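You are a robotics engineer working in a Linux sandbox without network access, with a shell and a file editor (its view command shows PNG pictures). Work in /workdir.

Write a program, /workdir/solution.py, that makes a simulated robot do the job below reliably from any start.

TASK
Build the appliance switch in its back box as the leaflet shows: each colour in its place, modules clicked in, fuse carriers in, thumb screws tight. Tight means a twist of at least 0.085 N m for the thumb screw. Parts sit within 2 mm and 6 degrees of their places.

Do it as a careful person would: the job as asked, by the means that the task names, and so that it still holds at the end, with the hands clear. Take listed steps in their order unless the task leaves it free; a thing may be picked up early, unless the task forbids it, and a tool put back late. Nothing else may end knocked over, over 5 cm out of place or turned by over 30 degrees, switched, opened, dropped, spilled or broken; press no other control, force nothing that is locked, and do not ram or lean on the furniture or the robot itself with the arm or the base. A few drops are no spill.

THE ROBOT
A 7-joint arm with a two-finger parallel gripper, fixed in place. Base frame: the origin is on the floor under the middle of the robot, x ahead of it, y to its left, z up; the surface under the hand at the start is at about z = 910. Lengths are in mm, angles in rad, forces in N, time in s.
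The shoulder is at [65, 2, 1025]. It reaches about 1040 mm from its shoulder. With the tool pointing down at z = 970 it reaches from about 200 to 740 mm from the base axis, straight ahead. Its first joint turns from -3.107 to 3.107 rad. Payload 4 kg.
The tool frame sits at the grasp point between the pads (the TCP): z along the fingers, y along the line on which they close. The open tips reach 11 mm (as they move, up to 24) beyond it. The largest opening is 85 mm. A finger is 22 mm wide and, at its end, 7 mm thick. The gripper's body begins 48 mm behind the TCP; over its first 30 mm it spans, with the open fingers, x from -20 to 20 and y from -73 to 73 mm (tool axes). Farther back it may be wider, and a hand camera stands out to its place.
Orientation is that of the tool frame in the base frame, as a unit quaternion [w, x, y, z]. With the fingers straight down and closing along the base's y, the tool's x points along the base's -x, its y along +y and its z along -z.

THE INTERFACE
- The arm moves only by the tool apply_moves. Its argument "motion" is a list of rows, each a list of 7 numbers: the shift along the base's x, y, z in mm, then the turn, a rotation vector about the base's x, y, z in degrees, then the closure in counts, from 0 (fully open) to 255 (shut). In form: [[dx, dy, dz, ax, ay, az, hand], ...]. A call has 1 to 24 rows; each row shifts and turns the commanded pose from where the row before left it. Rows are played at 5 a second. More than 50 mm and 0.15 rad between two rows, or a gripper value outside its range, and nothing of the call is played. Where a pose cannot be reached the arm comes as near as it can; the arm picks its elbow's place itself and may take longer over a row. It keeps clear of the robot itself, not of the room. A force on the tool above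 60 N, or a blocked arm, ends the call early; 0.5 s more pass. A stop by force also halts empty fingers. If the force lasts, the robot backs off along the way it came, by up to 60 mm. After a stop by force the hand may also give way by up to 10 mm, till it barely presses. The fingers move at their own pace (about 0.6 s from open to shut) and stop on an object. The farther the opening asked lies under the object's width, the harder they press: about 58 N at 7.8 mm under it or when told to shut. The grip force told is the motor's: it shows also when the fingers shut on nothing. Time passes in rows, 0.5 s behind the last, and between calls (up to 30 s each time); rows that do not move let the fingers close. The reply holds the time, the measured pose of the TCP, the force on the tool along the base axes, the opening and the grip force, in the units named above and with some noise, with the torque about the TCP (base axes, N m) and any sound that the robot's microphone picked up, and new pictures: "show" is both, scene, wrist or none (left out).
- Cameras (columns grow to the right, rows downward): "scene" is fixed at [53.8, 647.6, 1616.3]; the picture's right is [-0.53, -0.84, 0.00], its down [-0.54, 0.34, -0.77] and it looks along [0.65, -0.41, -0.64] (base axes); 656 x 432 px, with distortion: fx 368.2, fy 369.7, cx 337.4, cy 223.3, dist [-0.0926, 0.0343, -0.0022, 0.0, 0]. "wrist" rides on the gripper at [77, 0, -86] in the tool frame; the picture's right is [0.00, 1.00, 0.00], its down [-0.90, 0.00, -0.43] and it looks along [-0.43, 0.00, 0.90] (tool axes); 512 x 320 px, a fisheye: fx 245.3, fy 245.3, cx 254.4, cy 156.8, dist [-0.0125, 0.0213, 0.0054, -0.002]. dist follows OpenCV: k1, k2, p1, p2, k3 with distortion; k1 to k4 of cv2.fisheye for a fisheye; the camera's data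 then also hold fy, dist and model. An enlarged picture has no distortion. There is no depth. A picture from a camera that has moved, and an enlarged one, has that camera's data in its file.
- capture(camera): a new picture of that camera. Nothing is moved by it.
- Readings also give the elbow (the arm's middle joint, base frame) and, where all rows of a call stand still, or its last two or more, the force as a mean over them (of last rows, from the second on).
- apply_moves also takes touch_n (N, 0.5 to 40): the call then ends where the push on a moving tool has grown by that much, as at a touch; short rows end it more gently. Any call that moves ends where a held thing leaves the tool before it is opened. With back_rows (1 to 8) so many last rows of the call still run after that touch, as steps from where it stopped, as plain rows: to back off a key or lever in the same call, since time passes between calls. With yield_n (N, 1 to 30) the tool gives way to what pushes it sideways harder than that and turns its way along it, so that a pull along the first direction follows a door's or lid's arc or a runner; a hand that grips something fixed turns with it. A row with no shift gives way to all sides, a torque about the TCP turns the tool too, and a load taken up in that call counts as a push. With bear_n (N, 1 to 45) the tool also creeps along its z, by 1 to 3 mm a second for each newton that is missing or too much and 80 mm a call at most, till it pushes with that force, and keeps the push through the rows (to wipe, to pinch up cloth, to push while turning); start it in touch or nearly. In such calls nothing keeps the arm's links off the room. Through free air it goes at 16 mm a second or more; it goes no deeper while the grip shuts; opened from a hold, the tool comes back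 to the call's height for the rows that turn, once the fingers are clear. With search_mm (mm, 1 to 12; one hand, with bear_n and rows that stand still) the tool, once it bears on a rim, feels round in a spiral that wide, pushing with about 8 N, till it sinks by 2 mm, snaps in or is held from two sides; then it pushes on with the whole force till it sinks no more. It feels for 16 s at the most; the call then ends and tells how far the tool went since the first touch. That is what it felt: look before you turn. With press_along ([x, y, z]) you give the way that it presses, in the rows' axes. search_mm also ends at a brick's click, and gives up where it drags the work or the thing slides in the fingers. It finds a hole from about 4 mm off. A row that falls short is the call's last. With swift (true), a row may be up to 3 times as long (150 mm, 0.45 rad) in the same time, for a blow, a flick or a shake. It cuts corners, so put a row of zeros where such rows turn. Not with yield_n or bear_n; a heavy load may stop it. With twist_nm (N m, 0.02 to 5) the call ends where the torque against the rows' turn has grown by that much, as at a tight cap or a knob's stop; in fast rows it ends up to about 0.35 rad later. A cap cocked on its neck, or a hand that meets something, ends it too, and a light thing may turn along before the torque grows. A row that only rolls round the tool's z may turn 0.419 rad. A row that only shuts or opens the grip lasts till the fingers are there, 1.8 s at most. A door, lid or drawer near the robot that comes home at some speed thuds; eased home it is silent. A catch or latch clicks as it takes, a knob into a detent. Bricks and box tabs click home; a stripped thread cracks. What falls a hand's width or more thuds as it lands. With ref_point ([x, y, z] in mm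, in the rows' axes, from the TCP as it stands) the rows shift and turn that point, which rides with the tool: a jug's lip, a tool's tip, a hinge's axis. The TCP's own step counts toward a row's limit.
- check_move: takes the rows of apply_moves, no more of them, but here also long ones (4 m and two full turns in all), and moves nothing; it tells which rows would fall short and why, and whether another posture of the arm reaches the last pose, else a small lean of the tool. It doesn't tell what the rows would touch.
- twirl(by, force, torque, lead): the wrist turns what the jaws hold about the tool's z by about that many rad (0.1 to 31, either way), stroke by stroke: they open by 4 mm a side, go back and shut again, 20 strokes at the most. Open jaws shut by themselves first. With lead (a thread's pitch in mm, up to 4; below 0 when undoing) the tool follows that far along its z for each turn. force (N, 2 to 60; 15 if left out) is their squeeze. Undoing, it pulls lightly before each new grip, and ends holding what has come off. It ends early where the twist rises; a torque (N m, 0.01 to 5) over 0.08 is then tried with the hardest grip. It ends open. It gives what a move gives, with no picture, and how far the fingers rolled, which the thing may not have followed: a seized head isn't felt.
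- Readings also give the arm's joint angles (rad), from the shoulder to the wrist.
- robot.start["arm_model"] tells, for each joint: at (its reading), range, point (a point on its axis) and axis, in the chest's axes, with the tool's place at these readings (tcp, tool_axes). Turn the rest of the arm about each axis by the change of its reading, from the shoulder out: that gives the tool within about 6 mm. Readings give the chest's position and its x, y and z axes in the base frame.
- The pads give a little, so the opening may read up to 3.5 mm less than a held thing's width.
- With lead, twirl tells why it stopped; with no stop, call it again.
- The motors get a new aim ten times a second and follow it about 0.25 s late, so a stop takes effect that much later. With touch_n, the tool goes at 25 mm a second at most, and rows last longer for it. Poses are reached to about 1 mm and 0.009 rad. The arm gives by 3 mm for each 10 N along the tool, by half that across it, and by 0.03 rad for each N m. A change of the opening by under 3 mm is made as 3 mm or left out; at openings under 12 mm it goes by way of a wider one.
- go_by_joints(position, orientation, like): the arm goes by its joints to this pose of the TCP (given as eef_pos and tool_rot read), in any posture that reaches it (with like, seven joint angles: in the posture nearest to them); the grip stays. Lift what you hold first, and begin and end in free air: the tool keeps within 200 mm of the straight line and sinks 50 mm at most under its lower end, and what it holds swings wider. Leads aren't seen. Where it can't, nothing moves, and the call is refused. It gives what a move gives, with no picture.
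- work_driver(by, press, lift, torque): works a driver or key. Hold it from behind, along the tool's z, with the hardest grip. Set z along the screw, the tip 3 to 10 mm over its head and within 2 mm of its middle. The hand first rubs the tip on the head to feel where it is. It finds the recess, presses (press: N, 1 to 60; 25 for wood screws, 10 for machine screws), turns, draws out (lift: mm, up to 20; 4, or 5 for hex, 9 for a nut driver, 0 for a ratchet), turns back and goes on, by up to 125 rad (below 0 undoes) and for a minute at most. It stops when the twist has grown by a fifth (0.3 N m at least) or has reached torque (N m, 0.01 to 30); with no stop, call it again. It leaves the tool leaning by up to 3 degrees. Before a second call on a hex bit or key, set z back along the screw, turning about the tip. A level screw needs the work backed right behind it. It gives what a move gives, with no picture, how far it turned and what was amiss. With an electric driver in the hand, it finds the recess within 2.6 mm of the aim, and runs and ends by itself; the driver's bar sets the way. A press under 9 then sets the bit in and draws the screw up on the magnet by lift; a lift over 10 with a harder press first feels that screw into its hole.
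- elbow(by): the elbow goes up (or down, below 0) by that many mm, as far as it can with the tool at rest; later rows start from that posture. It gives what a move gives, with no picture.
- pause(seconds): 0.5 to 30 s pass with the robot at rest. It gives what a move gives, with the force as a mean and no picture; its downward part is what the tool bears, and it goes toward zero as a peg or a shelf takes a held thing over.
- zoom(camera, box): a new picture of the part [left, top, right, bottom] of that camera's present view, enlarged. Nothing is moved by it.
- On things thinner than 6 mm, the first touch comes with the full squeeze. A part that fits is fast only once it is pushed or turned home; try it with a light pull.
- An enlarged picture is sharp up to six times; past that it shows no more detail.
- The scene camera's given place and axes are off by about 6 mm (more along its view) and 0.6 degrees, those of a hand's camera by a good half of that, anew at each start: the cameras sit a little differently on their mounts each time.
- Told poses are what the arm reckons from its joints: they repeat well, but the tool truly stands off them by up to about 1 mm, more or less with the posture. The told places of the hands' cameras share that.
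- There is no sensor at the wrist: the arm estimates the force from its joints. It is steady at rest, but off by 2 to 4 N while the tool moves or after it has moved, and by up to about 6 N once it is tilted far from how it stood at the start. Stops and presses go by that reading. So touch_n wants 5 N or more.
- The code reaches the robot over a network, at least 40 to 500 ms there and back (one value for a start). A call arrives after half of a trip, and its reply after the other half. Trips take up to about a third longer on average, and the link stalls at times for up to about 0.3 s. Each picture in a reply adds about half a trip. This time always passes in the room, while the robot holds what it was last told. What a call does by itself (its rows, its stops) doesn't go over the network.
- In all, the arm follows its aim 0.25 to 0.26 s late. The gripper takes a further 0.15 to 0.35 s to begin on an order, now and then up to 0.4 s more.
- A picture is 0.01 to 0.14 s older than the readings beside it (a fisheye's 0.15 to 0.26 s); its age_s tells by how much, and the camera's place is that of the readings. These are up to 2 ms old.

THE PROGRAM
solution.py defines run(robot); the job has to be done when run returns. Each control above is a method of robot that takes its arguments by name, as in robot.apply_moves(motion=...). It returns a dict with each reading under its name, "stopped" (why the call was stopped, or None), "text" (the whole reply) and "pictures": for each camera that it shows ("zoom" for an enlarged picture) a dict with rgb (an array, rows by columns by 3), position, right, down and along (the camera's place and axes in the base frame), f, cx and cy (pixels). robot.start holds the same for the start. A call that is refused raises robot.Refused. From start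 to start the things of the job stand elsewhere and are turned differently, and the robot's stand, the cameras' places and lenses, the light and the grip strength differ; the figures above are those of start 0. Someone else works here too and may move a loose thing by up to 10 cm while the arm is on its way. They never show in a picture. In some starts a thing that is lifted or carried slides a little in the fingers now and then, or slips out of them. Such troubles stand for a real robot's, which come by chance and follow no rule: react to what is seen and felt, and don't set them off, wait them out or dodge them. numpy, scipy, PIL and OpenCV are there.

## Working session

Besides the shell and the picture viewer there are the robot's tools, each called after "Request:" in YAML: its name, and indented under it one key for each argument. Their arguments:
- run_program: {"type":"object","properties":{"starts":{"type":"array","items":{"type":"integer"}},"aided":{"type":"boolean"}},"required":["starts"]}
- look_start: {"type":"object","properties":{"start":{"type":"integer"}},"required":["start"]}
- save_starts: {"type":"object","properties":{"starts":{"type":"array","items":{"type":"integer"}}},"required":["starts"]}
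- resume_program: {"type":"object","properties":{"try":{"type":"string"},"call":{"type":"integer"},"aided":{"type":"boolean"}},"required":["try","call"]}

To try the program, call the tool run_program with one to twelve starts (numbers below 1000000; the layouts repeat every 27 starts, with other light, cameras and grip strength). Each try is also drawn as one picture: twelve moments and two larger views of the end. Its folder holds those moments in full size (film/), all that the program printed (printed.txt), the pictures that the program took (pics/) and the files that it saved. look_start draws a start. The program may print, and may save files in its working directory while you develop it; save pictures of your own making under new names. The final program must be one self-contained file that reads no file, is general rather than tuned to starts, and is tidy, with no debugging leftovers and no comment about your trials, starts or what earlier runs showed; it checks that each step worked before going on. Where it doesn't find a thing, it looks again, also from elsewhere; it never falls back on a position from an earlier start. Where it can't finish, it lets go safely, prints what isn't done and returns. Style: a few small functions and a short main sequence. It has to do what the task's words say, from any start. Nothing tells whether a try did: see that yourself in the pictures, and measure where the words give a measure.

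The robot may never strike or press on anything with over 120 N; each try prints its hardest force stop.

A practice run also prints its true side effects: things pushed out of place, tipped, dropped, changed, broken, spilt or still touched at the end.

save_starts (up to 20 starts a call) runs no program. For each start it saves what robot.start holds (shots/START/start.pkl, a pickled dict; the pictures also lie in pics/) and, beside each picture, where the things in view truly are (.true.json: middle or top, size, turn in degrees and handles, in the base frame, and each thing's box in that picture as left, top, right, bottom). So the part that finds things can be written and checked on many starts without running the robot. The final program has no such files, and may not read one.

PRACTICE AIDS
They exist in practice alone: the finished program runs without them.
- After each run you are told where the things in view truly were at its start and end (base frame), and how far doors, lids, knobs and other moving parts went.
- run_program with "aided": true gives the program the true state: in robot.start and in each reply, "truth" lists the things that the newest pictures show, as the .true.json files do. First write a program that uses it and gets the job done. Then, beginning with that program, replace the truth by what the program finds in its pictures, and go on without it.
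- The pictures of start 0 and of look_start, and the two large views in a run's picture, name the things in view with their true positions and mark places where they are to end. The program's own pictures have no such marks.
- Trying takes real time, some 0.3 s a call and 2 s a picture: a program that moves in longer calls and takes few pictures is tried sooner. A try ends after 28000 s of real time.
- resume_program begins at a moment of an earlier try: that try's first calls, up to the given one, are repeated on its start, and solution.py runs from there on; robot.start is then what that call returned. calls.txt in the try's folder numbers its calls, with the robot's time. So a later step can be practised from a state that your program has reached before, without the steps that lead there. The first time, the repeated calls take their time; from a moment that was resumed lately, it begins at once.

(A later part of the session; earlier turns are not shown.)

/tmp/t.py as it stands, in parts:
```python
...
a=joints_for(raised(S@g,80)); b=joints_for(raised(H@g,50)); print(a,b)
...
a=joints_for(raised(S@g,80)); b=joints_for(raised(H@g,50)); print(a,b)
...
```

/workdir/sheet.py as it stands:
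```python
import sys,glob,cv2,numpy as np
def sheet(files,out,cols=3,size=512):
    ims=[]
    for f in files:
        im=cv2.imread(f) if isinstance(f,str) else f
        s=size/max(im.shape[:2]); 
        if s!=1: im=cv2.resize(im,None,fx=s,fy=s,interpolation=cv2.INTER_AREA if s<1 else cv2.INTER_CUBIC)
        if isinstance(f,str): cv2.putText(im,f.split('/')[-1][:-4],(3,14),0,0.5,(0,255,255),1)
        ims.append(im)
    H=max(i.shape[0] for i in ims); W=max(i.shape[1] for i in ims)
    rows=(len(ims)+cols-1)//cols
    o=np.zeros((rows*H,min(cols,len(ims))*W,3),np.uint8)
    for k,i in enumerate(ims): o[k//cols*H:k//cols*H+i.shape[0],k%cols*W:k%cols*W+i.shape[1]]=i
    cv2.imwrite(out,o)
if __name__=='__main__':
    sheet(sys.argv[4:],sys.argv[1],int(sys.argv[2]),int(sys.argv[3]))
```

```bash
cd /workdir; python3 - <<'EOF'
import pickle,cv2,numpy as np
from sheet import sheet
ims=[]
for s,names in ((1,('z0','z1')),(3,('z1','z2')),(5,('z0','z2')),(7,('z1','z2')),(8,('z1','z2')),(10,('z0','z1'))):
    d=pickle.load(open(f'runs/006_start{s}/log.pkl','rb'))
    if s==1: print(type(d), [ (k[0] if isinstance(k,tuple) else k) for k in d][:20])
    D=dict(d) if not isinstance(d,dict) else d
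    for n in names:
        p=D[n]; p=p['pictures']['zoom'] if 'pictures' in p else p
        im=p['rgb'][:,:,::-1].copy(); cv2.putText(im,f'{s}{n}',(5,25),0,1,(0,255,255),2); ims.append(im)
sheet(ims,'v/a.png',4,480)
EOF
```

```text
<class 'list'> [{'name': 's0', 'pic': {'position': array([ 531.6,  101.6, 1216.1]), 'right': array([0.0026, 1.    , 0.0014]), 'down': array([ 0.9019, -0.003 ,  0.4321]), 'along': array([ 4.321e-01,  2.000e-04, -9.019e-01]), 'f': 245.3, 'cx': 254.4, 'cy': 156.8, 'fy': 245.3, 'dist': array([-0.0125,  0.0213,  0.0054, -0.002 ]), 'model': 'fisheye', 'age_s': 0.2, 'rgb': array([[[1, 2, 1],
        [0, 1, 0],
        [0, 1, 0],
        ...,
        [0, 0, 0],
        [0, 0, 1],
        [1, 0, 1]],

       [[1, 1, 1],
        [0, 1, 1],
        [0, 1, 0],
        ...,
        [0, 0, 0],
        [0, 0, 0],
        [0, 0, 0]],

       [[1, 1, 1],
        [1, 1, 1],
        [0, 1, 0],
        ...,
        [0, 0, 0],
        [0, 0, 0],
        [0, 0, 0]],

       ...,

       [[0, 1, 1],
        [0, 0, 0],
        [0, 0, 0],
        ...,
        [0, 0, 0],
        [0, 0, 0],
        [0, 0, 0]],

       [[0, 0, 0],
        [0, 0, 0],
        [0, 0, 0],
        ...,
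        [0, 0, 0],
        [1, 1, 0],
        [1, 1, 1]],

       [[0, 0, 1],
        [0, 0, 0],
        [1, 1, 0],
        ...,
        [0, 1, 1],
        [0, 1, 0],
        [1, 1, 2]]], shape=(320, 512, 3), dtype=uint8)}, 'p': array([ 608.2,  101. , 1130.4]), 'R': array([[-0.999996  ,  0.00199799,  0.00200199],
       [ 0.00200199,  0.999996  ,  0.00199799],
       [-0.00199799,  0.00200199, -0.999996  ]]), 'truth': [{'name': 'grid frame', 'centre': [547.0, -57.0, 914.0], 'size': [131.0, 53.0, 8.0], 'yaw': 24.0, 'tilt': 0, 'foot_top_z': [910.0, 918.0]}, {'name': 'grid frame', 'centre': [701.0, -36.0, 914.0], 'size': [131.0, 53.0, 8.0], 'yaw': 176.0, 'tilt': 0, 'foot_top_z': [910.0, 918.0]}, {'name': 'fuse carrier', 'centre': [716.0, 416.0, 922.0], 'size': [12.0, 24.0, 24.0], 'yaw': 138.0, 'tilt': 0, 'foot_top_z': [910.0, 934.0]}, {'name': 'fuse carrier', 'centre': [690.0, 30.0, 922.0], 'size': [12.0, 24.0, 24.0], 'yaw': -150.0, 'tilt': 0, 'foot_top_z': [910.0, 934.0]}, {'name': 'fuse carrier', 'centre': [479.0, 241.0, 922.0], 'size': [12.0, 24.0, 24.0], 'yaw': -145.0, 'tilt': 0, 'foot_top_z': [910.0, 934.0]}, {'name': 'fuse carrier', 'centre': [757.0, 244.0, 922.0], 'size': [12.0, 24.0, 24.0], 'yaw': -50.0, 'tilt': 0, 'foot_top_z': [910.0, 934.0]}, {'name': 'face plate', 'centre': [543.0, -185.0, 936.0], 'size': [146.0, 146.0, 8.0], 'yaw': -90.0, 'tilt': 0, 'foot_top_z': [932.0, 940.0]}, {'name': 'red switch module', 'centre': [686.0, 208.0, 923.0], 'size': [26.0, 42.0, 40.0], 'yaw': 85.0, 'tilt': 84, 'foot_top_z': [908.0, 938.0]}, {'name': 'fuse module', 'centre': [591.0, 215.0, 923.0], 'size': [26.0, 42.0, 36.0], 'yaw': -97.0, 'tilt': 84, 'foot_top_z': [908.0, 937.0]}, {'name': 'blue switch module', 'centre': [589.0, 382.0, 923.0], 'size': [26.0, 42.0, 40.0], 'yaw':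 -78.0, 'tilt': 84, 'foot_top_z': [908.0, 938.0]}, {'name': 'fuse module', 'centre': [695.0, 136.0, 923.0], 'size': [26.0, 42.0, 36.0], 'yaw': 149.0, 'tilt': 84, 'foot_top_z': [908.0, 937.0]}, {'name': 'green switch module', 'centre': [622.0, 286.0, 923.0], 'size': [26.0, 42.0, 40.0], 'yaw': 176.0, 'tilt': 84, 'foot_top_z': [908.0, 938.0]}, {'name': 'fuse module', 'centre': [728.0, 358.0, 923.0], 'size': [26.0, 42.0, 36.0], 'yaw': 52.0, 'tilt': 84, 'foot_top_z': [908.0, 937.0]}, {'name': 'yellow switch module', 'centre': [497.0, 491.0, 923.0], 'size': [26.0, 42.0, 40.0], 'yaw': 91.0, 'tilt': 84, 'foot_top_z': [908.0, 938.0]}, {'name': 'fuse module', 'centre': [627.0, 458.0, 923.0], 'size': [26.0, 42.0, 36.0], 'yaw': 93.0, 'tilt': 84, 'foot_top_z': [908.0, 937.0]}, {'name': 'thumb screw', 'centre': [699.0, -257.0, 917.0], 'size': [14.0, 14.0, 35.0], 'yaw': -141.0, 'tilt': 90, 'foot_top_z': [909.0, 925.0]}], 'opening': 85.1, 'q': [2.939, -0.812, 1.901, 0.705, 0.833, 1.95, 2.621]}, {'name': 'z0', 'pic': {'position': array([ 531.6,  101.6, 1216.1]), 'right': array([0.0026, 1.    , 0.0015]), 'down': array([ 0.9019, -0.003 ,  0.432 ]), 'along': array([ 4.320e-01,  2.000e-04, -9.019e-01]), 'f': 375.4, 'cx': 256.8, 'cy': 323.2, 'age_s': 0.195, 'rgb': array([[[141, 120,  94],
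        [142, 120,  95],
        [144, 123,  97],
        ...,
        [191, 170, 144],
        [192, 169, 143],
        [191, 167, 141]],

       [[140, 119,  94],
        [140, 119,  93],
        [141, 121,  95],
        ...,
        [192, 170, 145],
        [191, 169, 143],
        [191, 169, 142]],

       [[138, 117,  91],
        [137, 116,  91],
        [138, 117,  91],
        ...,
        [194, 172, 147],
        [193, 171, 146],
        [193, 171, 146]],

       ...,

       [[ 35,  37,  39],
        [ 37,  38,  41],
        [ 37,  39,  42],
        ...,
        [ 45,  48,  50],
        [ 46,  48,  50],
        [ 47,  49,  52]],

       [[ 35,  38,  40],
        [ 36,  38,  40],
        [ 37,  39,  42],
        ...,
        [ 44,  46,  49],
        [ 45,  46,  49],
        [ 46,  47,  50]],

       [[ 36,  38,  40],
        [ 36,  38,  41],
        [ 37,  40,  42],
        ...,
        [ 44,  46,  49],
        [ 45,  47,  50],
        [ 46,  48,  50]]], shape=(512, 512, 3), dtype=uint8)}, 'p': array([ 608.2,  101. , 1130.4]), 'R': array([[-0.999996  ,  0.00199799,  0.00200199],
       [ 0.00200199,  0.999996  ,  0.00199799],
       [-0.00199799,  0.00200199, -0.999996  ]]), 'truth': [{'name': 'grid frame', 'centre': [547.0, -57.0, 914.0], 'size': [131.0, 53.0, 8.0], 'yaw': 24.0, 'tilt': 0, 'foot_top_z': [910.0, 918.0]}, {'name': 'grid frame', 'centre': [701.0, -36.0, 914.0], 'size': [131.0, 53.0, 8.0], 'yaw': 176.0, 'tilt': 0, 'foot_top_z': [910.0, 918.0]}, {'name': 'fuse carrier', 'centre': [716.0, 416.0, 922.0], 'size': [12.0, 24.0, 24.0], 'yaw': 138.0, 'tilt': 0, 'foot_top_z': [910.0, 934.0]}, {'name': 'fuse carrier', 'centre': [690.0, 30.0, 922.0], 'size': [12.0, 24.0, 24.0], 'yaw': -150.0, 'tilt': 0, 'foot_top_z': [910.0, 934.0]}, {'name': 'fuse carrier',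 'centre': [479.0, 241.0, 922.0], 'size': [12.0, 24.0, 24.0], 'yaw': -145.0, 'tilt': 0, 'foot_top_z': [910.0, 934.0]}, {'name': 'fuse carrier', 'centre': [757.0, 244.0, 922.0], 'size': [12.0, 24.0, 24.0], 'yaw': -50.0, 'tilt': 0, 'foot_top_z': [910.0, 934.0]}, {'name': 'face plate', 'centre': [543.0, -185.0, 936.0], 'size': [146.0, 146.0, 8.0], 'yaw': -90.0, 'tilt': 0, 'foot_top_z': [932.0, 940.0]}, {'name': 'red switch module', 'centre': [686.0, 208.0, 923.0], 'size': [26.0, 42.0, 40.0], 'yaw': 85.0, 'tilt': 84, 'foot_top_z': [908.0, 938.0]}, {'name': 'fuse module', 'centre': [591.0, 215.0, 923.0], 'size': [26.0, 42.0, 36.0], 'yaw': -97.0, 'tilt': 84, 'foot_top_z': [908.0, 937.0]}, {'name': 'blue switch module', 'centre': [589.0, 382.0, 923.0], 'size': [26.0, 42.0, 40.0], 'yaw': -78.0, 'tilt': 84, 'foot_top_z': [908.0, 938.0]}, {'name': 'fuse module', 'centre': [695.0, 136.0, 923.0], 'size': [26.0, 42.0, 36.0], 'yaw': 149.0, 'tilt': 84, 'foot_top_z': [908.0, 937.0]}, {'name': 'green switch module', 'centre': [622.0, 286.0, 923.0], 'size': [26.0, 42.0, 40.0], 'yaw': 176.0, 'tilt': 84, 'foot_top_z': [908.0, 938.0]}, {'name': 'fuse module', 'centre': [728.0, 358.0, 923.0], 'size': [26.0, 42.0, 36.0], 'yaw': 52.0, 'tilt': 84, 'foot_top_z': [908.0, 937.0]}, {'name': 'yellow switch module', 'centre': [497.0, 491.0, 923.0], 'size': [26.0, 42.0, 40.0], 'yaw': 91.0, 'tilt': 84, 'foot_top_z': [908.0, 938.0]}, {'name': 'fuse module', 'centre': [627.0, 458.0, 923.0], 'size': [26.0, 42.0, 36.0], 'yaw': 93.0, 'tilt': 84, 'foot_top_z': [908.0, 937.0]}, {'name': 'thumb screw', 'centre': [699.0, -257.0, 917.0], 'size': [14.0, 14.0, 35.0], 'yaw': -141.0, 'tilt': 90, 'foot_top_z': [909.0, 925.0]}], 'opening': 85.1, 'q': [2.939, -0.812, 1.901, 0.705, 0.833, 1.95, 2.621]}, {'name': 's1', 'pic':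 {'position': array([ 531.2,  154.5, 1215.6]), 'right': array([-0.0018,  1.    ,  0.0033]), 'down': array([9.030e-01, 2.000e-04, 4.298e-01]), 'along': array([ 0.4298,  0.0037, -0.903 ]), 'f': 245.3, 'cx': 254.4, 'cy': 156.8, 'fy': 245.3, 'dist': array([-0.0125,  0.0213,  0.0054, -0.002 ]), 'model': 'fisheye', 'age_s': 0.194, 'rgb': array([[[1, 2, 1],
        [0, 1, 1],
        [0, 1, 2],
        ...,
        [1, 1, 2],
        [1, 1, 1],
        [0, 0, 0]],

       [[0, 0, 0],
        [0, 1, 0],
        [0, 1, 0],
        ...,
        [0, 1, 2],
        [0, 0, 0],
        [0, 0, 0]],

       [[0, 0, 0],
        [0, 0, 0],
        [0, 0, 0],
        ...,
        [0, 0, 0],
        [0, 0, 0],
        [0, 0, 0]],

       ...,

       [[0, 0, 0],
        [0, 0, 0],
        [0, 0, 0],
        ...,
        [0, 0, 0],
        [1, 0, 1],
        [2, 1, 2]],

       [[0, 0, 0],
        [0, 0, 0],
        [1, 1, 1],
        ...,
        [1, 0, 0],
        [1, 0, 1],
        [1, 1, 1]],

       [[0, 0, 0],
        [1, 1, 1],
        [1, 1, 1],
        ...,
        [0, 0, 0],
        [0, 0, 1],
        [1, 2, 2]]], shape=(320, 512, 3), dtype=uint8)}, 'p': array([ 607.2,  154.4, 1130. ]), 'R': array([[-0.99999   , -0.00399596, -0.00200798],
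       [-0.00400396,  0.999984  ,  0.00399596],
       [ 0.00199198,  0.00400396, -0.99999   ]]), 'truth': [{'name': 'grid frame', 'centre': [547.0, -57.0, 914.0], 'size': [131.0, 53.0, 8.0], 'yaw': 24.0, 'tilt': 0, 'foot_top_z': [910.0, 918.0]}, {'name': 'grid frame', 'centre': [701.0, -36.0, 914.0], 'size': [131.0, 53.0, 8.0], 'yaw': 176.0, 'tilt': 0, 'foot_top_z': [910.0, 918.0]}, {'name': 'fuse carrier', 'centre': [716.0, 416.0, 922.0], 'size': [12.0, 24.0, 24.0], 'yaw': 138.0, 'tilt': 0, 'foot_top_z': [910.0, 934.0]}, {'name': 'fuse carrier', 'centre': [690.0, 30.0, 922.0], 'size': [12.0, 24.0, 24.0], 'yaw': -150.0, 'tilt': 0, 'foot_top_z': [910.0, 934.0]}, {'name': 'fuse carrier', 'centre': [479.0, 241.0, 922.0], 'size': [12.0, 24.0, 24.0], 'yaw': -145.0, 'tilt': 0, 'foot_top_z': [910.0, 934.0]}, {'name': 'fuse carrier', 'centre': [757.0, 244.0, 922.0], 'size': [12.0, 24.0, 24.0], 'yaw': -50.0, 'tilt': 0, 'foot_top_z': [910.0, 934.0]}, {'name': 'face plate', 'centre': [543.0, -185.0, 936.0], 'size': [146.0, 146.0, 8.0], 'yaw': -90.0, 'tilt': 0, 'foot_top_z': [932.0, 940.0]}, {'name': 'red switch module', 'centre': [686.0, 208.0, 923.0], 'size': [26.0, 42.0, 40.0], 'yaw': 85.0, 'tilt': 84, 'foot_top_z': [908.0, 938.0]}, {'name': 'fuse module', 'centre': [591.0, 215.0, 923.0], 'size': [26.0, 42.0, 36.0], 'yaw': -97.0, 'tilt': 84, 'foot_top_z': [908.0, 937.0]}, {'name': 'blue switch module', 'centre': [589.0, 382.0, 923.0], 'size': [26.0, 42.0, 40.0], 'yaw': -78.0, 'tilt': 84, 'foot_top_z': [908.0, 938.0]}, {'name': 'fuse module', 'centre': [695.0, 136.0, 923.0], 'size': [26.0, 42.0, 36.0], 'yaw': 149.0, 'tilt': 84, 'foot_top_z': [908.0, 937.0]}, {'name': 'green switch module', 'centre': [622.0, 286.0, 923.0], 'size': [26.0, 42.0, 40.0], 'yaw': 176.0, 'tilt': 84, 'foot_top_z':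 [908.0, 938.0]}, {'name': 'fuse module', 'centre': [728.0, 358.0, 923.0], 'size': [26.0, 42.0, 36.0], 'yaw': 52.0, 'tilt': 84, 'foot_top_z': [908.0, 937.0]}, {'name': 'yellow switch module', 'centre': [497.0, 491.0, 923.0], 'size': [26.0, 42.0, 40.0], 'yaw': 91.0, 'tilt': 84, 'foot_top_z': [908.0, 938.0]}, {'name': 'fuse module', 'centre': [627.0, 458.0, 923.0], 'size': [26.0, 42.0, 36.0], 'yaw': 93.0, 'tilt': 84, 'foot_top_z': [908.0, 937.0]}, {'name': 'thumb screw', 'centre': [699.0, -257.0, 917.0], 'size': [14.0, 14.0, 35.0], 'yaw': -141.0, 'tilt': 90, 'foot_top_z': [909.0, 925.0]}], 'opening': 85.1, 'q': [3.063, -0.909, 1.648, 0.623, 1.089, 2.053, 2.505]}, {'name': 'z1', 'pic': {'position': array([ 531.2,  154.5, 1215.6]), 'right': array([-0.0018,  1.    ,  0.0033]), 'down': array([9.030e-01, 1.000e-04, 4.297e-01]), 'along': array([ 0.4297,  0.0037, -0.903 ]), 'f': 375.4, 'cx': 256.8, 'cy': 323.2, 'age_s': 0.203, 'rgb': array([[[170, 147, 116],
        [171, 148, 116],
        [171, 148, 116],
        ...,
        [236, 212, 183],
        [234, 210, 180],
        [234, 210, 181]],

       [[174, 151, 119],
        [174, 150, 119],
        [172, 149, 117],
        ...,
        [234, 209, 180],
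        [233, 208, 179],
        [229, 205, 176]],

       [[173, 150, 118],
        [174, 150, 119],
        [172, 148, 117],
        ...,
        [231, 207, 178],
        [229, 205, 175],
        [226, 202, 172]],

       ...,

       [[ 43,  45,  48],
        [ 43,  45,  48],
        [ 44,  46,  49],
        ...,
        [ 51,  54,  57],
        [ 51,  54,  56],
        [ 50,  52,  55]],

       [[ 44,  46,  50],
        [ 44,  47,  49],
        [ 44,  47,  49],
        ...,
        [ 51,  53,  56],
        [ 51,  53,  55],
        [ 52,  54,  56]],

       [[ 46,  48,  51],
        [ 45,  47,  49],
        [ 44,  47,  49],
        ...,
        [ 50,  52,  54],
        [ 50,  52,  54],
        [ 52,  53,  56]]], shape=(512, 512, 3), dtype=uint8)}, 'p': array([ 607.2,  154.4, 1130. ]), 'R': array([[-0.99999   , -0.00399596, -0.00200798],
       [-0.00400396,  0.999984  ,  0.00399596],
       [ 0.00199198,  0.00400396, -0.99999   ]]), 'truth': [{'name': 'grid frame', 'centre': [547.0, -57.0, 914.0], 'size': [131.0, 53.0, 8.0], 'yaw': 24.0, 'tilt': 0, 'foot_top_z': [910.0, 918.0]}, {'name': 'grid frame', 'centre': [701.0, -36.0, 914.0], 'size': [131.0, 53.0, 8.0], 'yaw': 176.0, 'tilt': 0, 'foot_top_z': [910.0, 918.0]}, {'name': 'fuse carrier', 'centre': [716.0, 416.0, 922.0], 'size': [12.0, 24.0, 24.0], 'yaw': 138.0, 'tilt': 0, 'foot_top_z': [910.0, 934.0]}, {'name': 'fuse carrier', 'centre': [690.0, 30.0, 922.0], 'size': [12.0, 24.0, 24.0], 'yaw': -150.0, 'tilt': 0, 'foot_top_z': [910.0, 934.0]}, {'name': 'fuse carrier', 'centre': [479.0, 241.0, 922.0], 'size': [12.0, 24.0, 24.0], 'yaw': -145.0, 'tilt': 0, 'foot_top_z': [910.0, 934.0]}, {'name': 'fuse carrier', 'centre': [757.0, 244.0, 922.0], 'size': [12.0, 24.0, 24.0], 'yaw': -50.0, 'tilt': 0, 'foot_top_z': [910.0, 934.0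]}, {'name': 'face plate', 'centre': [543.0, -185.0, 936.0], 'size': [146.0, 146.0, 8.0], 'yaw': -90.0, 'tilt': 0, 'foot_top_z': [932.0, 940.0]}, {'name': 'red switch module', 'centre': [686.0, 208.0, 923.0], 'size': [26.0, 42.0, 40.0], 'yaw': 85.0, 'tilt': 84, 'foot_top_z': [908.0, 938.0]}, {'name': 'fuse module', 'centre': [591.0, 215.0, 923.0], 'size': [26.0, 42.0, 36.0], 'yaw': -97.0, 'tilt': 84, 'foot_top_z': [908.0, 937.0]}, {'name': 'blue switch module', 'centre': [589.0, 382.0, 923.0], 'size': [26.0, 42.0, 40.0], 'yaw': -78.0, 'tilt': 84, 'foot_top_z': [908.0, 938.0]}, {'name': 'fuse module', 'centre': [695.0, 136.0, 923.0], 'size': [26.0, 42.0, 36.0], 'yaw': 149.0, 'tilt': 84, 'foot_top_z': [908.0, 937.0]}, {'name': 'green switch module', 'centre': [622.0, 286.0, 923.0], 'size': [26.0, 42.0, 40.0], 'yaw': 176.0, 'tilt': 84, 'foot_top_z': [908.0, 938.0]}, {'name': 'fuse module', 'centre': [728.0, 358.0, 923.0], 'size': [26.0, 42.0, 36.0], 'yaw': 52.0, 'tilt': 84, 'foot_top_z': [908.0, 937.0]}, {'name': 'yellow switch module', 'centre': [497.0, 491.0, 923.0], 'size': [26.0, 42.0, 40.0], 'yaw': 91.0, 'tilt': 84, 'foot_top_z': [908.0, 938.0]}, {'name': 'fuse module', 'centre': [627.0, 458.0, 923.0], 'size': [26.0, 42.0, 36.0], 'yaw': 93.0, 'tilt': 84, 'foot_top_z': [908.0, 937.0]}, {'name': 'thumb screw', 'centre': [699.0, -257.0, 917.0], 'size': [14.0, 14.0, 35.0], 'yaw': -141.0, 'tilt': 90, 'foot_top_z': [909.0, 925.0]}], 'opening': 85.1, 'q': [3.063, -0.909, 1.648, 0.623, 1.089, 2.053, 2.505]}, {'name': 'box', 'pic': {'position': array([ 502.1,  101.2, 1114.9]), 'right': array([ 0.0035,  1.    , -0.0027]), 'down': array([ 0.901 , -0.0019,  0.4339]), 'along': array([ 0.4338, -0.004 , -0.901 ]), 'f': 411.6, 'cx': 254.3, 'cy': 257.9, 'age_s': 0.22, 'rgb': array([[[155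, 131, 102],
< truncated lines 202-393 >
        [27, 28, 30],
        [26, 29, 31],
        ...,
        [41, 45, 47],
        [42, 46, 48],
        [42, 46, 48]]], shape=(512, 512, 3), dtype=uint8)}, 'p': array([ 608.7, -139.1, 1129. ]), 'R': array([[-0.99999   ,  0.00200399,  0.00399798],
       [ 0.00199599,  0.999996  , -0.00200399],
       [-0.00400198, -0.00199599, -0.99999   ]]), 'truth': [{'name': 'grid frame', 'centre': [547.0, -57.0, 914.0], 'size': [131.0, 53.0, 8.0], 'yaw': 24.0, 'tilt': 0, 'foot_top_z': [910.0, 918.0]}, {'name': 'grid frame', 'centre': [701.0, -36.0, 914.0], 'size': [131.0, 53.0, 8.0], 'yaw': 176.0, 'tilt': 0, 'foot_top_z': [910.0, 918.0]}, {'name': 'fuse carrier', 'centre': [716.0, 416.0, 922.0], 'size': [12.0, 24.0, 24.0], 'yaw': 138.0, 'tilt': 0, 'foot_top_z': [910.0, 934.0]}, {'name': 'fuse carrier', 'centre': [690.0, 30.0, 922.0], 'size': [12.0, 24.0, 24.0], 'yaw': -150.0, 'tilt': 0, 'foot_top_z': [910.0, 934.0]}, {'name': 'fuse carrier', 'centre': [479.0, 241.0, 922.0], 'size': [12.0, 24.0, 24.0], 'yaw': -145.0, 'tilt': 0, 'foot_top_z': [910.0, 934.0]}, {'name': 'fuse carrier', 'centre': [757.0, 244.0, 922.0], 'size': [12.0, 24.0, 24.0], 'yaw': -50.0, 'tilt': 0, 'foot_top_z': [910.0, 934.0]}, {'name': 'face plate', 'centre': [543.0, -185.0, 936.0], 'size': [146.0, 146.0, 8.0], 'yaw': -90.0, 'tilt': 0, 'foot_top_z': [932.0, 940.0]}, {'name': 'red switch module', 'centre': [686.0, 208.0, 923.0], 'size': [26.0, 42.0, 40.0], 'yaw': 85.0, 'tilt': 84, 'foot_top_z': [908.0, 938.0]}, {'name': 'fuse module', 'centre': [591.0, 215.0, 923.0], 'size': [26.0, 42.0, 36.0], 'yaw': -97.0, 'tilt': 84, 'foot_top_z': [908.0, 937.0]}, {'name': 'blue switch module', 'centre': [589.0, 382.0, 923.0], 'size': [26.0, 42.0, 40.0], 'yaw': -78.0, 'tilt': 84, 'foot_top_z':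 [908.0, 938.0]}, {'name': 'fuse module', 'centre': [695.0, 136.0, 923.0], 'size': [26.0, 42.0, 36.0], 'yaw': 149.0, 'tilt': 84, 'foot_top_z': [908.0, 937.0]}, {'name': 'green switch module', 'centre': [622.0, 286.0, 923.0], 'size': [26.0, 42.0, 40.0], 'yaw': 176.0, 'tilt': 84, 'foot_top_z': [908.0, 938.0]}, {'name': 'fuse module', 'centre': [728.0, 358.0, 923.0], 'size': [26.0, 42.0, 36.0], 'yaw': 52.0, 'tilt': 84, 'foot_top_z': [908.0, 937.0]}, {'name': 'yellow switch module', 'centre': [497.0, 491.0, 923.0], 'size': [26.0, 42.0, 40.0], 'yaw': 91.0, 'tilt': 84, 'foot_top_z': [908.0, 938.0]}, {'name': 'fuse module', 'centre': [627.0, 458.0, 923.0], 'size': [26.0, 42.0, 36.0], 'yaw': 93.0, 'tilt': 84, 'foot_top_z': [908.0, 937.0]}, {'name': 'thumb screw', 'centre': [699.0, -257.0, 917.0], 'size': [14.0, 14.0, 35.0], 'yaw': -141.0, 'tilt': 90, 'foot_top_z': [909.0, 925.0]}], 'opening': 85.1, 'q': [2.524, -0.911, 1.616, 0.658, 1.103, 2.049, 2.998]}, {'name': 'plate', 'pic': {'position': array([ 467.5, -183.6, 1106.5]), 'right': array([ 4.2e-03,  1.0e+00, -8.0e-04]), 'down': array([ 0.902 , -0.0035,  0.4316]), 'along': array([ 0.4316, -0.0025, -0.902 ]), 'f': 408.7, 'cx': 256.7, 'cy': 267.6, 'age_s': 0.205, 'rgb': array([[[124, 101,  78],
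        [125, 102,  79],
        [125, 102,  79],
        ...,
        [216, 196, 170],
        [217, 197, 171],
        [218, 196, 171]],

       [[127, 104,  80],
        [128, 105,  82],
        [128, 105,  82],
        ...,
        [216, 195, 170],
        [217, 195, 170],
        [217, 196, 171]],

       [[131, 107,  83],
        [131, 107,  83],
        [130, 106,  82],
        ...,
        [217, 195, 170],
        [217, 196, 171],
        [216, 196, 170]],

       ...,

       [[ 32,  34,  36],
        [ 34,  35,  37],
        [ 34,  35,  37],
        ...,
        [ 45,  48,  50],
        [ 47,  50,  52],
        [ 33,  35,  38]],

       [[ 31,  33,  35],
        [ 34,  35,  37],
        [ 34,  35,  37],
        ...,
        [ 46,  48,  51],
        [ 44,  47,  49],
        [ 31,  34,  35]],

       [[ 33,  34,  35],
        [ 35,  37,  37],
        [ 35,  36,  38],
        ...,
        [ 46,  48,  51],
        [ 38,  41,  43],
        [ 25,  28,  29]]], shape=(512, 512, 3), dtype=uint8)}, 'p': array([ 543.8, -184.6, 1020.8]), 'R': array([[-9.99990e-01,  3.99998e-03,  1.99999e-03],
       [ 3.99998e-03,  9.99992e-01, -3.99998e-06],
       [-1.99999e-03,  3.99998e-06, -9.99998e-01]]), 'truth': [{'name': 'grid frame', 'centre': [547.0, -57.0, 914.0], 'size': [131.0, 53.0, 8.0], 'yaw': 24.0, 'tilt': 0, 'foot_top_z': [910.0, 918.0]}, {'name': 'grid frame', 'centre': [701.0, -36.0, 914.0], 'size': [131.0, 53.0, 8.0], 'yaw': 176.0, 'tilt': 0, 'foot_top_z': [910.0, 918.0]}, {'name': 'fuse carrier', 'centre': [716.0, 416.0, 922.0], 'size': [12.0, 24.0, 24.0], 'yaw': 138.0, 'tilt': 0, 'foot_top_z': [910.0, 934.0]}, {'name': 'fuse carrier', 'centre': [690.0, 30.0, 922.0], 'size': [12.0, 24.0, 24.0], 'yaw': -150.0, 'tilt': 0, 'foot_top_z': [910.0, 934.0]}, {'name': 'fuse carrier',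 'centre': [479.0, 241.0, 922.0], 'size': [12.0, 24.0, 24.0], 'yaw': -145.0, 'tilt': 0, 'foot_top_z': [910.0, 934.0]}, {'name': 'fuse carrier', 'centre': [757.0, 244.0, 922.0], 'size': [12.0, 24.0, 24.0], 'yaw': -50.0, 'tilt': 0, 'foot_top_z': [910.0, 934.0]}, {'name': 'face plate', 'centre': [543.0, -185.0, 936.0], 'size': [146.0, 146.0, 8.0], 'yaw': -90.0, 'tilt': 0, 'foot_top_z': [932.0, 940.0]}, {'name': 'red switch module', 'centre': [686.0, 208.0, 923.0], 'size': [26.0, 42.0, 40.0], 'yaw': 85.0, 'tilt': 84, 'foot_top_z': [908.0, 938.0]}, {'name': 'fuse module', 'centre': [591.0, 215.0, 923.0], 'size': [26.0, 42.0, 36.0], 'yaw': -97.0, 'tilt': 84, 'foot_top_z': [908.0, 937.0]}, {'name': 'blue switch module', 'centre': [589.0, 382.0, 923.0], 'size': [26.0, 42.0, 40.0], 'yaw': -78.0, 'tilt': 84, 'foot_top_z': [908.0, 938.0]}, {'name': 'fuse module', 'centre': [695.0, 136.0, 923.0], 'size': [26.0, 42.0, 36.0], 'yaw': 149.0, 'tilt': 84, 'foot_top_z': [908.0, 937.0]}, {'name': 'green switch module', 'centre': [622.0, 286.0, 923.0], 'size': [26.0, 42.0, 40.0], 'yaw': 176.0, 'tilt': 84, 'foot_top_z': [908.0, 938.0]}, {'name': 'fuse module', 'centre': [728.0, 358.0, 923.0], 'size': [26.0, 42.0, 36.0], 'yaw': 52.0, 'tilt': 84, 'foot_top_z': [908.0, 937.0]}, {'name': 'yellow switch module', 'centre': [497.0, 491.0, 923.0], 'size': [26.0, 42.0, 40.0], 'yaw': 91.0, 'tilt': 84, 'foot_top_z': [908.0, 938.0]}, {'name': 'fuse module', 'centre': [627.0, 458.0, 923.0], 'size': [26.0, 42.0, 36.0], 'yaw': 93.0, 'tilt': 84, 'foot_top_z': [908.0, 937.0]}, {'name': 'thumb screw', 'centre': [699.0, -257.0, 917.0], 'size': [14.0, 14.0, 35.0], 'yaw': -141.0, 'tilt': 90, 'foot_top_z': [909.0, 925.0]}], 'opening': 85.1, 'q': [2.135, -1.0, 1.503, 1.271, 1.035, 1.787, 2.796]}, {'name': 'plate',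 'pic': {'position': array([ 472.2, -212.1, 1105.5]), 'right': array([-0.3831,  0.9237,  0.0013]), 'down': array([0.8338, 0.3452, 0.4307]), 'along': array([ 0.3973,  0.1661, -0.9025]), 'f': 409.7, 'cx': 264.3, 'cy': 262.8, 'age_s': 0.202, 'rgb': array([[[75, 78, 77],
        [75, 79, 79],
        [75, 79, 79],
        ...,
        [89, 93, 93],
        [89, 93, 93],
        [89, 94, 93]],

       [[74, 78, 77],
        [75, 79, 79],
        [76, 80, 80],
        ...,
        [89, 94, 93],
        [89, 95, 94],
        [90, 96, 94]],

       [[73, 77, 76],
        [74, 78, 78],
        [75, 80, 79],
        ...,
        [91, 98, 95],
        [90, 96, 94],
        [90, 97, 95]],

       ...,

       [[24, 26, 26],
        [25, 26, 28],
        [25, 26, 27],
        ...,
        [42, 43, 44],
        [37, 39, 40],
        [34, 36, 37]],

       [[24, 26, 27],
        [25, 27, 28],
        [25, 26, 28],
        ...,
        [44, 46, 47],
        [46, 47, 48],
        [42, 43, 43]],

       [[25, 27, 28],
        [26, 27, 29],
        [26, 27, 28],
        ...,
        [38, 40, 41],
        [41, 42, 42],
        [43, 45, 43]]], shape=(512, 512, 3), dtype=uint8)}, 'p': array([ 542.7, -183. , 1019.7]), 'R': array([[-9.23227729e-01, -3.84253051e-01, -3.91695261e-04],
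       [-3.84253051e-01,  9.23225730e-01,  1.96047475e-03],
       [-3.91695261e-04,  1.96047475e-03, -9.99998002e-01]]), 'truth': [{'name': 'grid frame', 'centre': [547.0, -57.0, 914.0], 'size': [131.0, 53.0, 8.0], 'yaw': 24.0, 'tilt': 0, 'foot_top_z': [910.0, 918.0]}, {'name': 'grid frame', 'centre': [701.0, -36.0, 914.0], 'size': [131.0, 53.0, 8.0], 'yaw': 176.0, 'tilt': 0, 'foot_top_z': [910.0, 918.0]}, {'name': 'fuse carrier', 'centre': [716.0, 416.0, 922.0], 'size': [12.0, 24.0, 24.0], 'yaw': 138.0, 'tilt': 0, 'foot_top_z': [910.0, 934.0]}, {'name': 'fuse carrier', 'centre': [690.0, 30.0, 922.0], 'size': [12.0, 24.0, 24.0], 'yaw': -150.0, 'tilt': 0, 'foot_top_z': [910.0, 934.0]}, {'name': 'fuse carrier', 'centre': [479.0, 241.0, 922.0], 'size': [12.0, 24.0, 24.0], 'yaw': -145.0, 'tilt': 0, 'foot_top_z': [910.0, 934.0]}, {'name': 'fuse carrier', 'centre': [757.0, 244.0, 922.0], 'size': [12.0, 24.0, 24.0], 'yaw': -50.0, 'tilt': 0, 'foot_top_z': [910.0, 934.0]}, {'name': 'face plate', 'centre': [543.0, -185.0, 936.0], 'size': [146.0, 146.0, 8.0], 'yaw': -90.0, 'tilt': 0, 'foot_top_z': [932.0, 940.0]}, {'name': 'red switch module', 'centre': [686.0, 208.0, 923.0], 'size': [26.0, 42.0, 40.0], 'yaw': 85.0, 'tilt': 84, 'foot_top_z': [908.0, 938.0]}, {'name': 'fuse module', 'centre': [591.0, 215.0, 923.0], 'size': [26.0, 42.0, 36.0], 'yaw': -97.0, 'tilt': 84, 'foot_top_z': [908.0, 937.0]}, {'name': 'blue switch module', 'centre': [589.0, 382.0, 923.0], 'size': [26.0, 42.0, 40.0], 'yaw': -78.0, 'tilt': 84, 'foot_top_z': [908.0, 938.0]}, {'name': 'fuse module', 'centre': [695.0, 136.0, 923.0], 'size': [26.0, 42.0, 36.0], 'yaw': 149.0, 'tilt': 84, 'foot_top_z': [908.0, 937.0]}, {'name': 'green switch module', 'centre': [622.0, 286.0, 923.0], 'size': [26.0, 42.0, 40.0], 'yaw':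 176.0, 'tilt': 84, 'foot_top_z': [908.0, 938.0]}, {'name': 'fuse module', 'centre': [728.0, 358.0, 923.0], 'size': [26.0, 42.0, 36.0], 'yaw': 52.0, 'tilt': 84, 'foot_top_z': [908.0, 937.0]}, {'name': 'yellow switch module', 'centre': [497.0, 491.0, 923.0], 'size': [26.0, 42.0, 40.0], 'yaw': 91.0, 'tilt': 84, 'foot_top_z': [908.0, 938.0]}, {'name': 'fuse module', 'centre': [627.0, 458.0, 923.0], 'size': [26.0, 42.0, 36.0], 'yaw': 93.0, 'tilt': 84, 'foot_top_z': [908.0, 937.0]}, {'name': 'thumb screw', 'centre': [699.0, -257.0, 917.0], 'size': [14.0, 14.0, 35.0], 'yaw': -141.0, 'tilt': 90, 'foot_top_z': [909.0, 925.0]}], 'opening': 85.1, 'q': [2.201, -1.211, 1.157, 1.276, 1.311, 2.053, 3.061]}, {'name': 'plate', 'pic': {'position': array([ 518.3, -110.9, 1105.2]), 'right': array([ 0.939 ,  0.3439, -0.0055]), 'down': array([ 0.3122, -0.8453,  0.4337]), 'along': array([ 0.1445, -0.4089, -0.9011]), 'f': 410.2, 'cx': 256.9, 'cy': 262.8, 'age_s': 0.2, 'rgb': array([[[ 79,  86,  92],
        [ 77,  84,  90],
        [ 76,  83,  89],
        ...,
        [ 93, 101, 109],
        [ 94, 102, 110],
        [ 94, 103, 111]],

       [[ 80,  87,  92],
        [ 77,  83,  89],
        [ 77,  83,  90],
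        ...,
        [ 94, 102, 110],
        [ 94, 101, 110],
        [ 94, 102, 110]],

       [[ 80,  87,  92],
        [ 77,  83,  90],
        [ 77,  84,  90],
        ...,
        [ 93, 101, 109],
        [ 93, 101, 109],
        [ 94, 103, 111]],

       ...,

       [[ 36,  39,  41],
        [ 38,  40,  43],
        [ 39,  41,  43],
        ...,
        [ 32,  32,  32],
        [ 32,  32,  32],
        [ 27,  27,  29]],

       [[ 39,  41,  43],
        [ 39,  42,  44],
        [ 39,  42,  43],
        ...,
        [ 32,  31,  32],
        [ 30,  31,  31],
        [ 25,  26,  27]],

       [[ 41,  43,  45],
        [ 40,  43,  44],
        [ 40,  43,  45],
        ...,
        [ 30,  30,  30],
        [ 29,  29,  30],
        [ 25,  26,  27]]], shape=(512, 512, 3), dtype=uint8)}, 'p': array([ 543.6, -183.9, 1019.9]), 'R': array([[-0.34536556,  0.93846195, -0.0034334 ],
       [ 0.93846195,  0.34534756, -0.004922  ],
       [-0.0034334 , -0.004922  , -0.99998199]]), 'truth': [{'name': 'grid frame', 'centre': [547.0, -57.0, 914.0], 'size': [131.0, 53.0, 8.0], 'yaw': 24.0, 'tilt': 0, 'foot_top_z': [910.0, 918.0]}, {'name': 'grid frame', 'centre': [701.0, -36.0, 914.0], 'size': [131.0, 53.0, 8.0], 'yaw': 176.0, 'tilt': 0, 'foot_top_z': [910.0, 918.0]}, {'name': 'fuse carrier', 'centre': [716.0, 416.0, 922.0], 'size': [12.0, 24.0, 24.0], 'yaw': 138.0, 'tilt': 0, 'foot_top_z': [910.0, 934.0]}, {'name': 'fuse carrier', 'centre': [690.0, 30.0, 922.0], 'size': [12.0, 24.0, 24.0], 'yaw': -150.0, 'tilt': 0, 'foot_top_z': [910.0, 934.0]}, {'name': 'fuse carrier', 'centre': [479.0, 241.0, 922.0], 'size': [12.0, 24.0, 24.0], 'yaw': -145.0, 'tilt': 0, 'foot_top_z': [910.0, 934.0]}, {'name': 'fuse carrier', 'centre': [757.0, 244.0, 922.0], 'size': [12.0, 24.0, 24.0], 'yaw': -50.0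, 'tilt': 0, 'foot_top_z': [910.0, 934.0]}, {'name': 'face plate', 'centre': [543.0, -185.0, 936.0], 'size': [146.0, 146.0, 8.0], 'yaw': -90.0, 'tilt': 0, 'foot_top_z': [932.0, 940.0]}, {'name': 'red switch module', 'centre': [686.0, 208.0, 923.0], 'size': [26.0, 42.0, 40.0], 'yaw': 85.0, 'tilt': 84, 'foot_top_z': [908.0, 938.0]}, {'name': 'fuse module', 'centre': [591.0, 215.0, 923.0], 'size': [26.0, 42.0, 36.0], 'yaw': -97.0, 'tilt': 84, 'foot_top_z': [908.0, 937.0]}, {'name': 'blue switch module', 'centre': [589.0, 382.0, 923.0], 'size': [26.0, 42.0, 40.0], 'yaw': -78.0, 'tilt': 84, 'foot_top_z': [908.0, 938.0]}, {'name': 'fuse module', 'centre': [695.0, 136.0, 923.0], 'size': [26.0, 42.0, 36.0], 'yaw': 149.0, 'tilt': 84, 'foot_top_z': [908.0, 937.0]}, {'name': 'green switch module', 'centre': [622.0, 286.0, 923.0], 'size': [26.0, 42.0, 40.0], 'yaw': 176.0, 'tilt': 84, 'foot_top_z': [908.0, 938.0]}, {'name': 'fuse module', 'centre': [728.0, 358.0, 923.0], 'size': [26.0, 42.0, 36.0], 'yaw': 52.0, 'tilt': 84, 'foot_top_z': [908.0, 937.0]}, {'name': 'yellow switch module', 'centre': [497.0, 491.0, 923.0], 'size': [26.0, 42.0, 40.0], 'yaw': 91.0, 'tilt': 84, 'foot_top_z': [908.0, 938.0]}, {'name': 'fuse module', 'centre': [627.0, 458.0, 923.0], 'size': [26.0, 42.0, 36.0], 'yaw': 93.0, 'tilt': 84, 'foot_top_z': [908.0, 937.0]}, {'name': 'thumb screw', 'centre': [699.0, -257.0, 917.0], 'size': [14.0, 14.0, 35.0], 'yaw': -141.0, 'tilt': 90, 'foot_top_z': [909.0, 925.0]}], 'opening': 85.1, 'q': [2.136, -0.916, 1.648, 1.271, 0.927, 1.698, 1.644]}]Traceback (most recent call last):
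  File "<stdin>", line 7, in <module>
ValueError: dictionary update sequence element #0 has length 7; 2 is required
```

View /workdir/v/a.png

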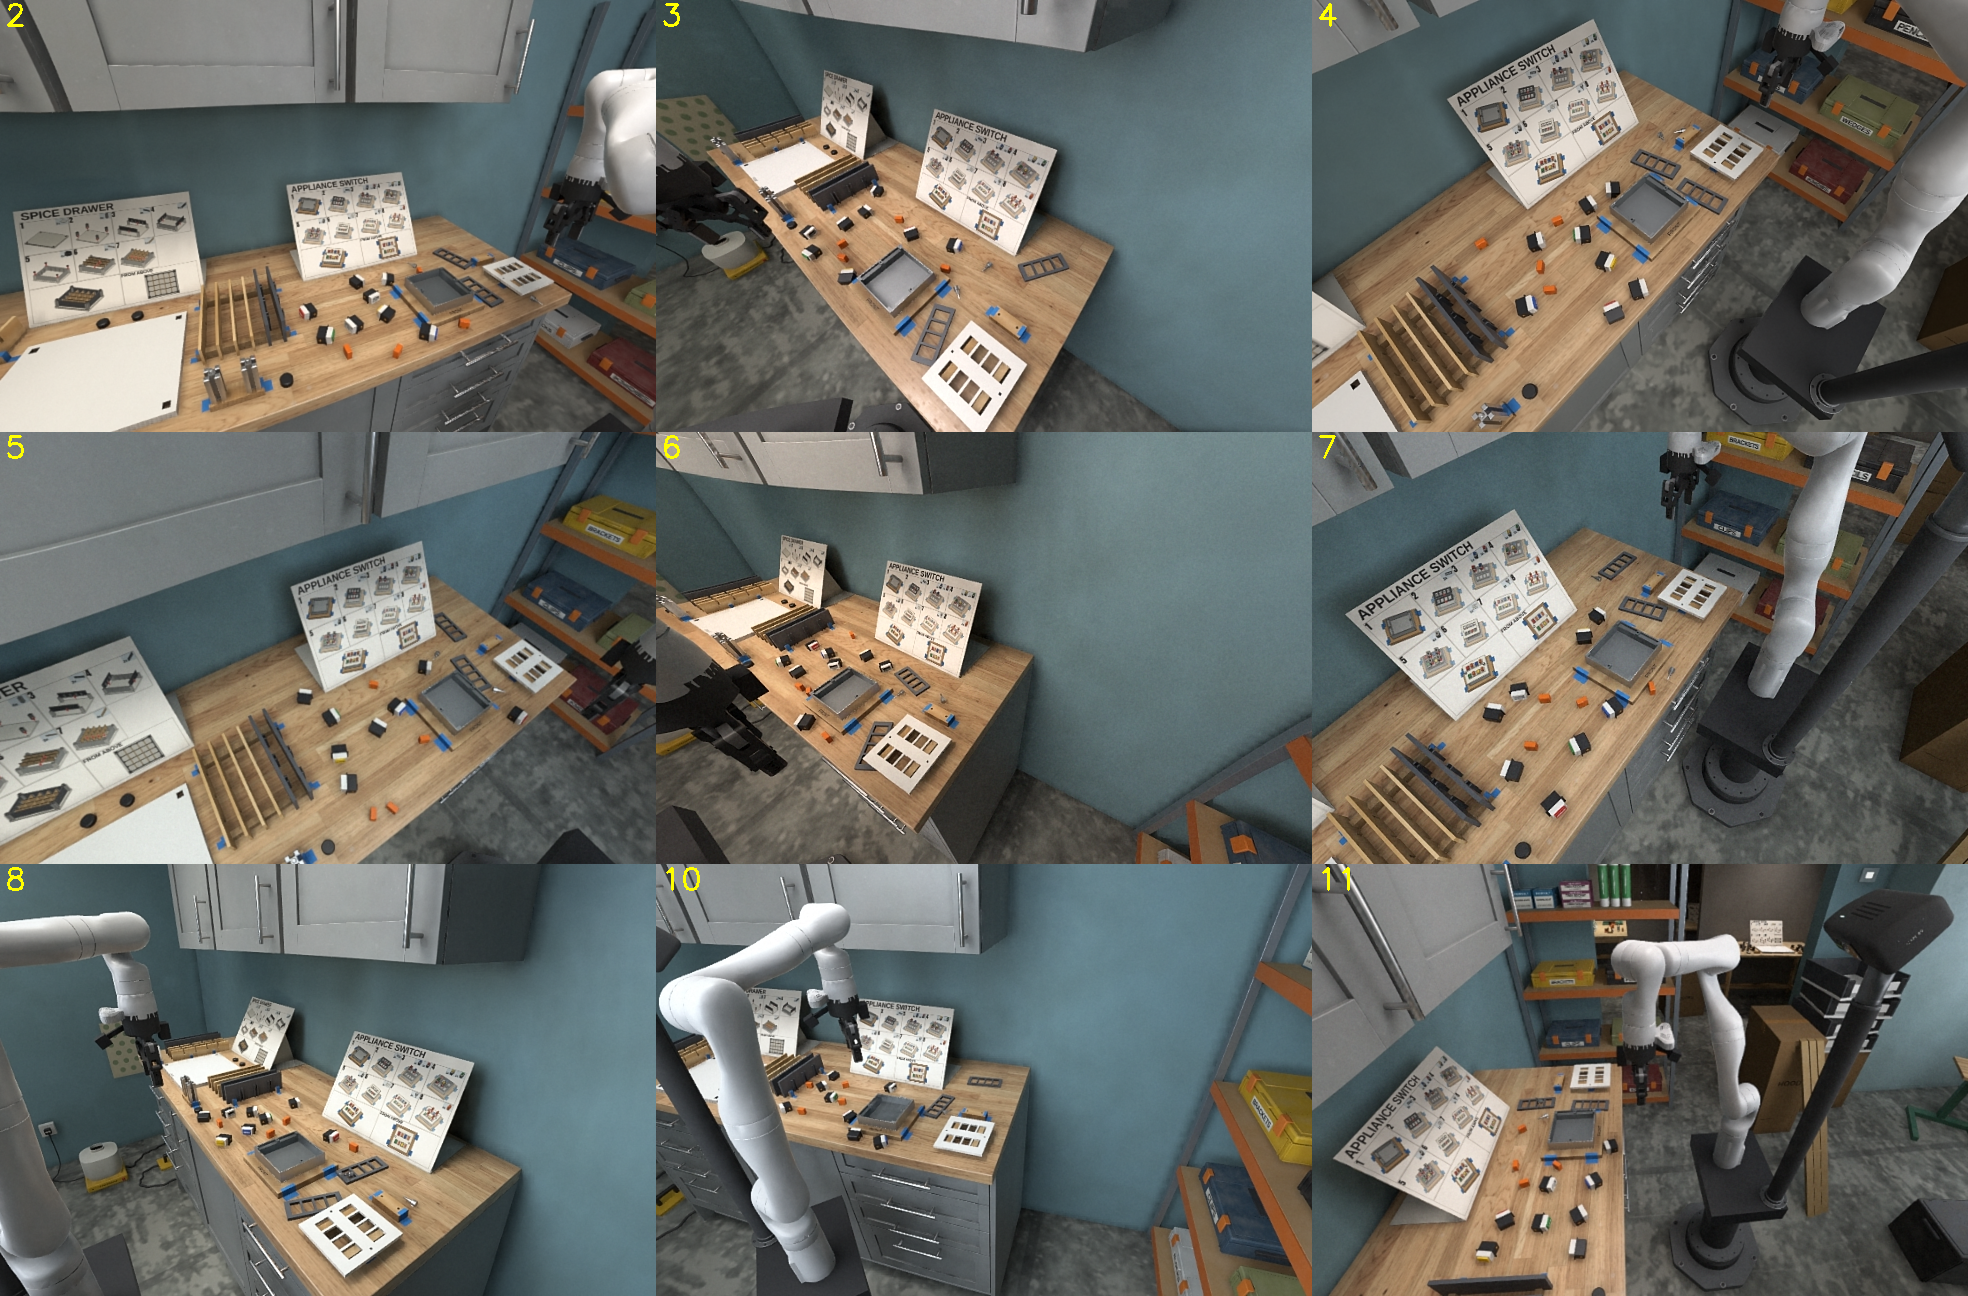

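```bash
cd /workdir
python3 - <<'EOF'
import pickle,cv2,numpy as np
from sheet import sheet
ims=[]
for s,names in ((1,('z0','z1')),(3,('z1','z2')),(5,('z0','z2')),(7,('z1','z2')),(8,('z1','z2')),(10,('z0','z1'))):
    D={d['name']:d for d in pickle.load(open(f'runs/006_start{s}/log.pkl','rb'))}
    for n in names:
        im=D[n]['pic']['rgb'][:,:,::-1].copy(); cv2.putText(im,f'{s}{n}',(5,25),0,1,(0,255,255),2); ims.append(im)
sheet(ims,'v/b.png',4,440)
EOF
```

```text
(no output)
```

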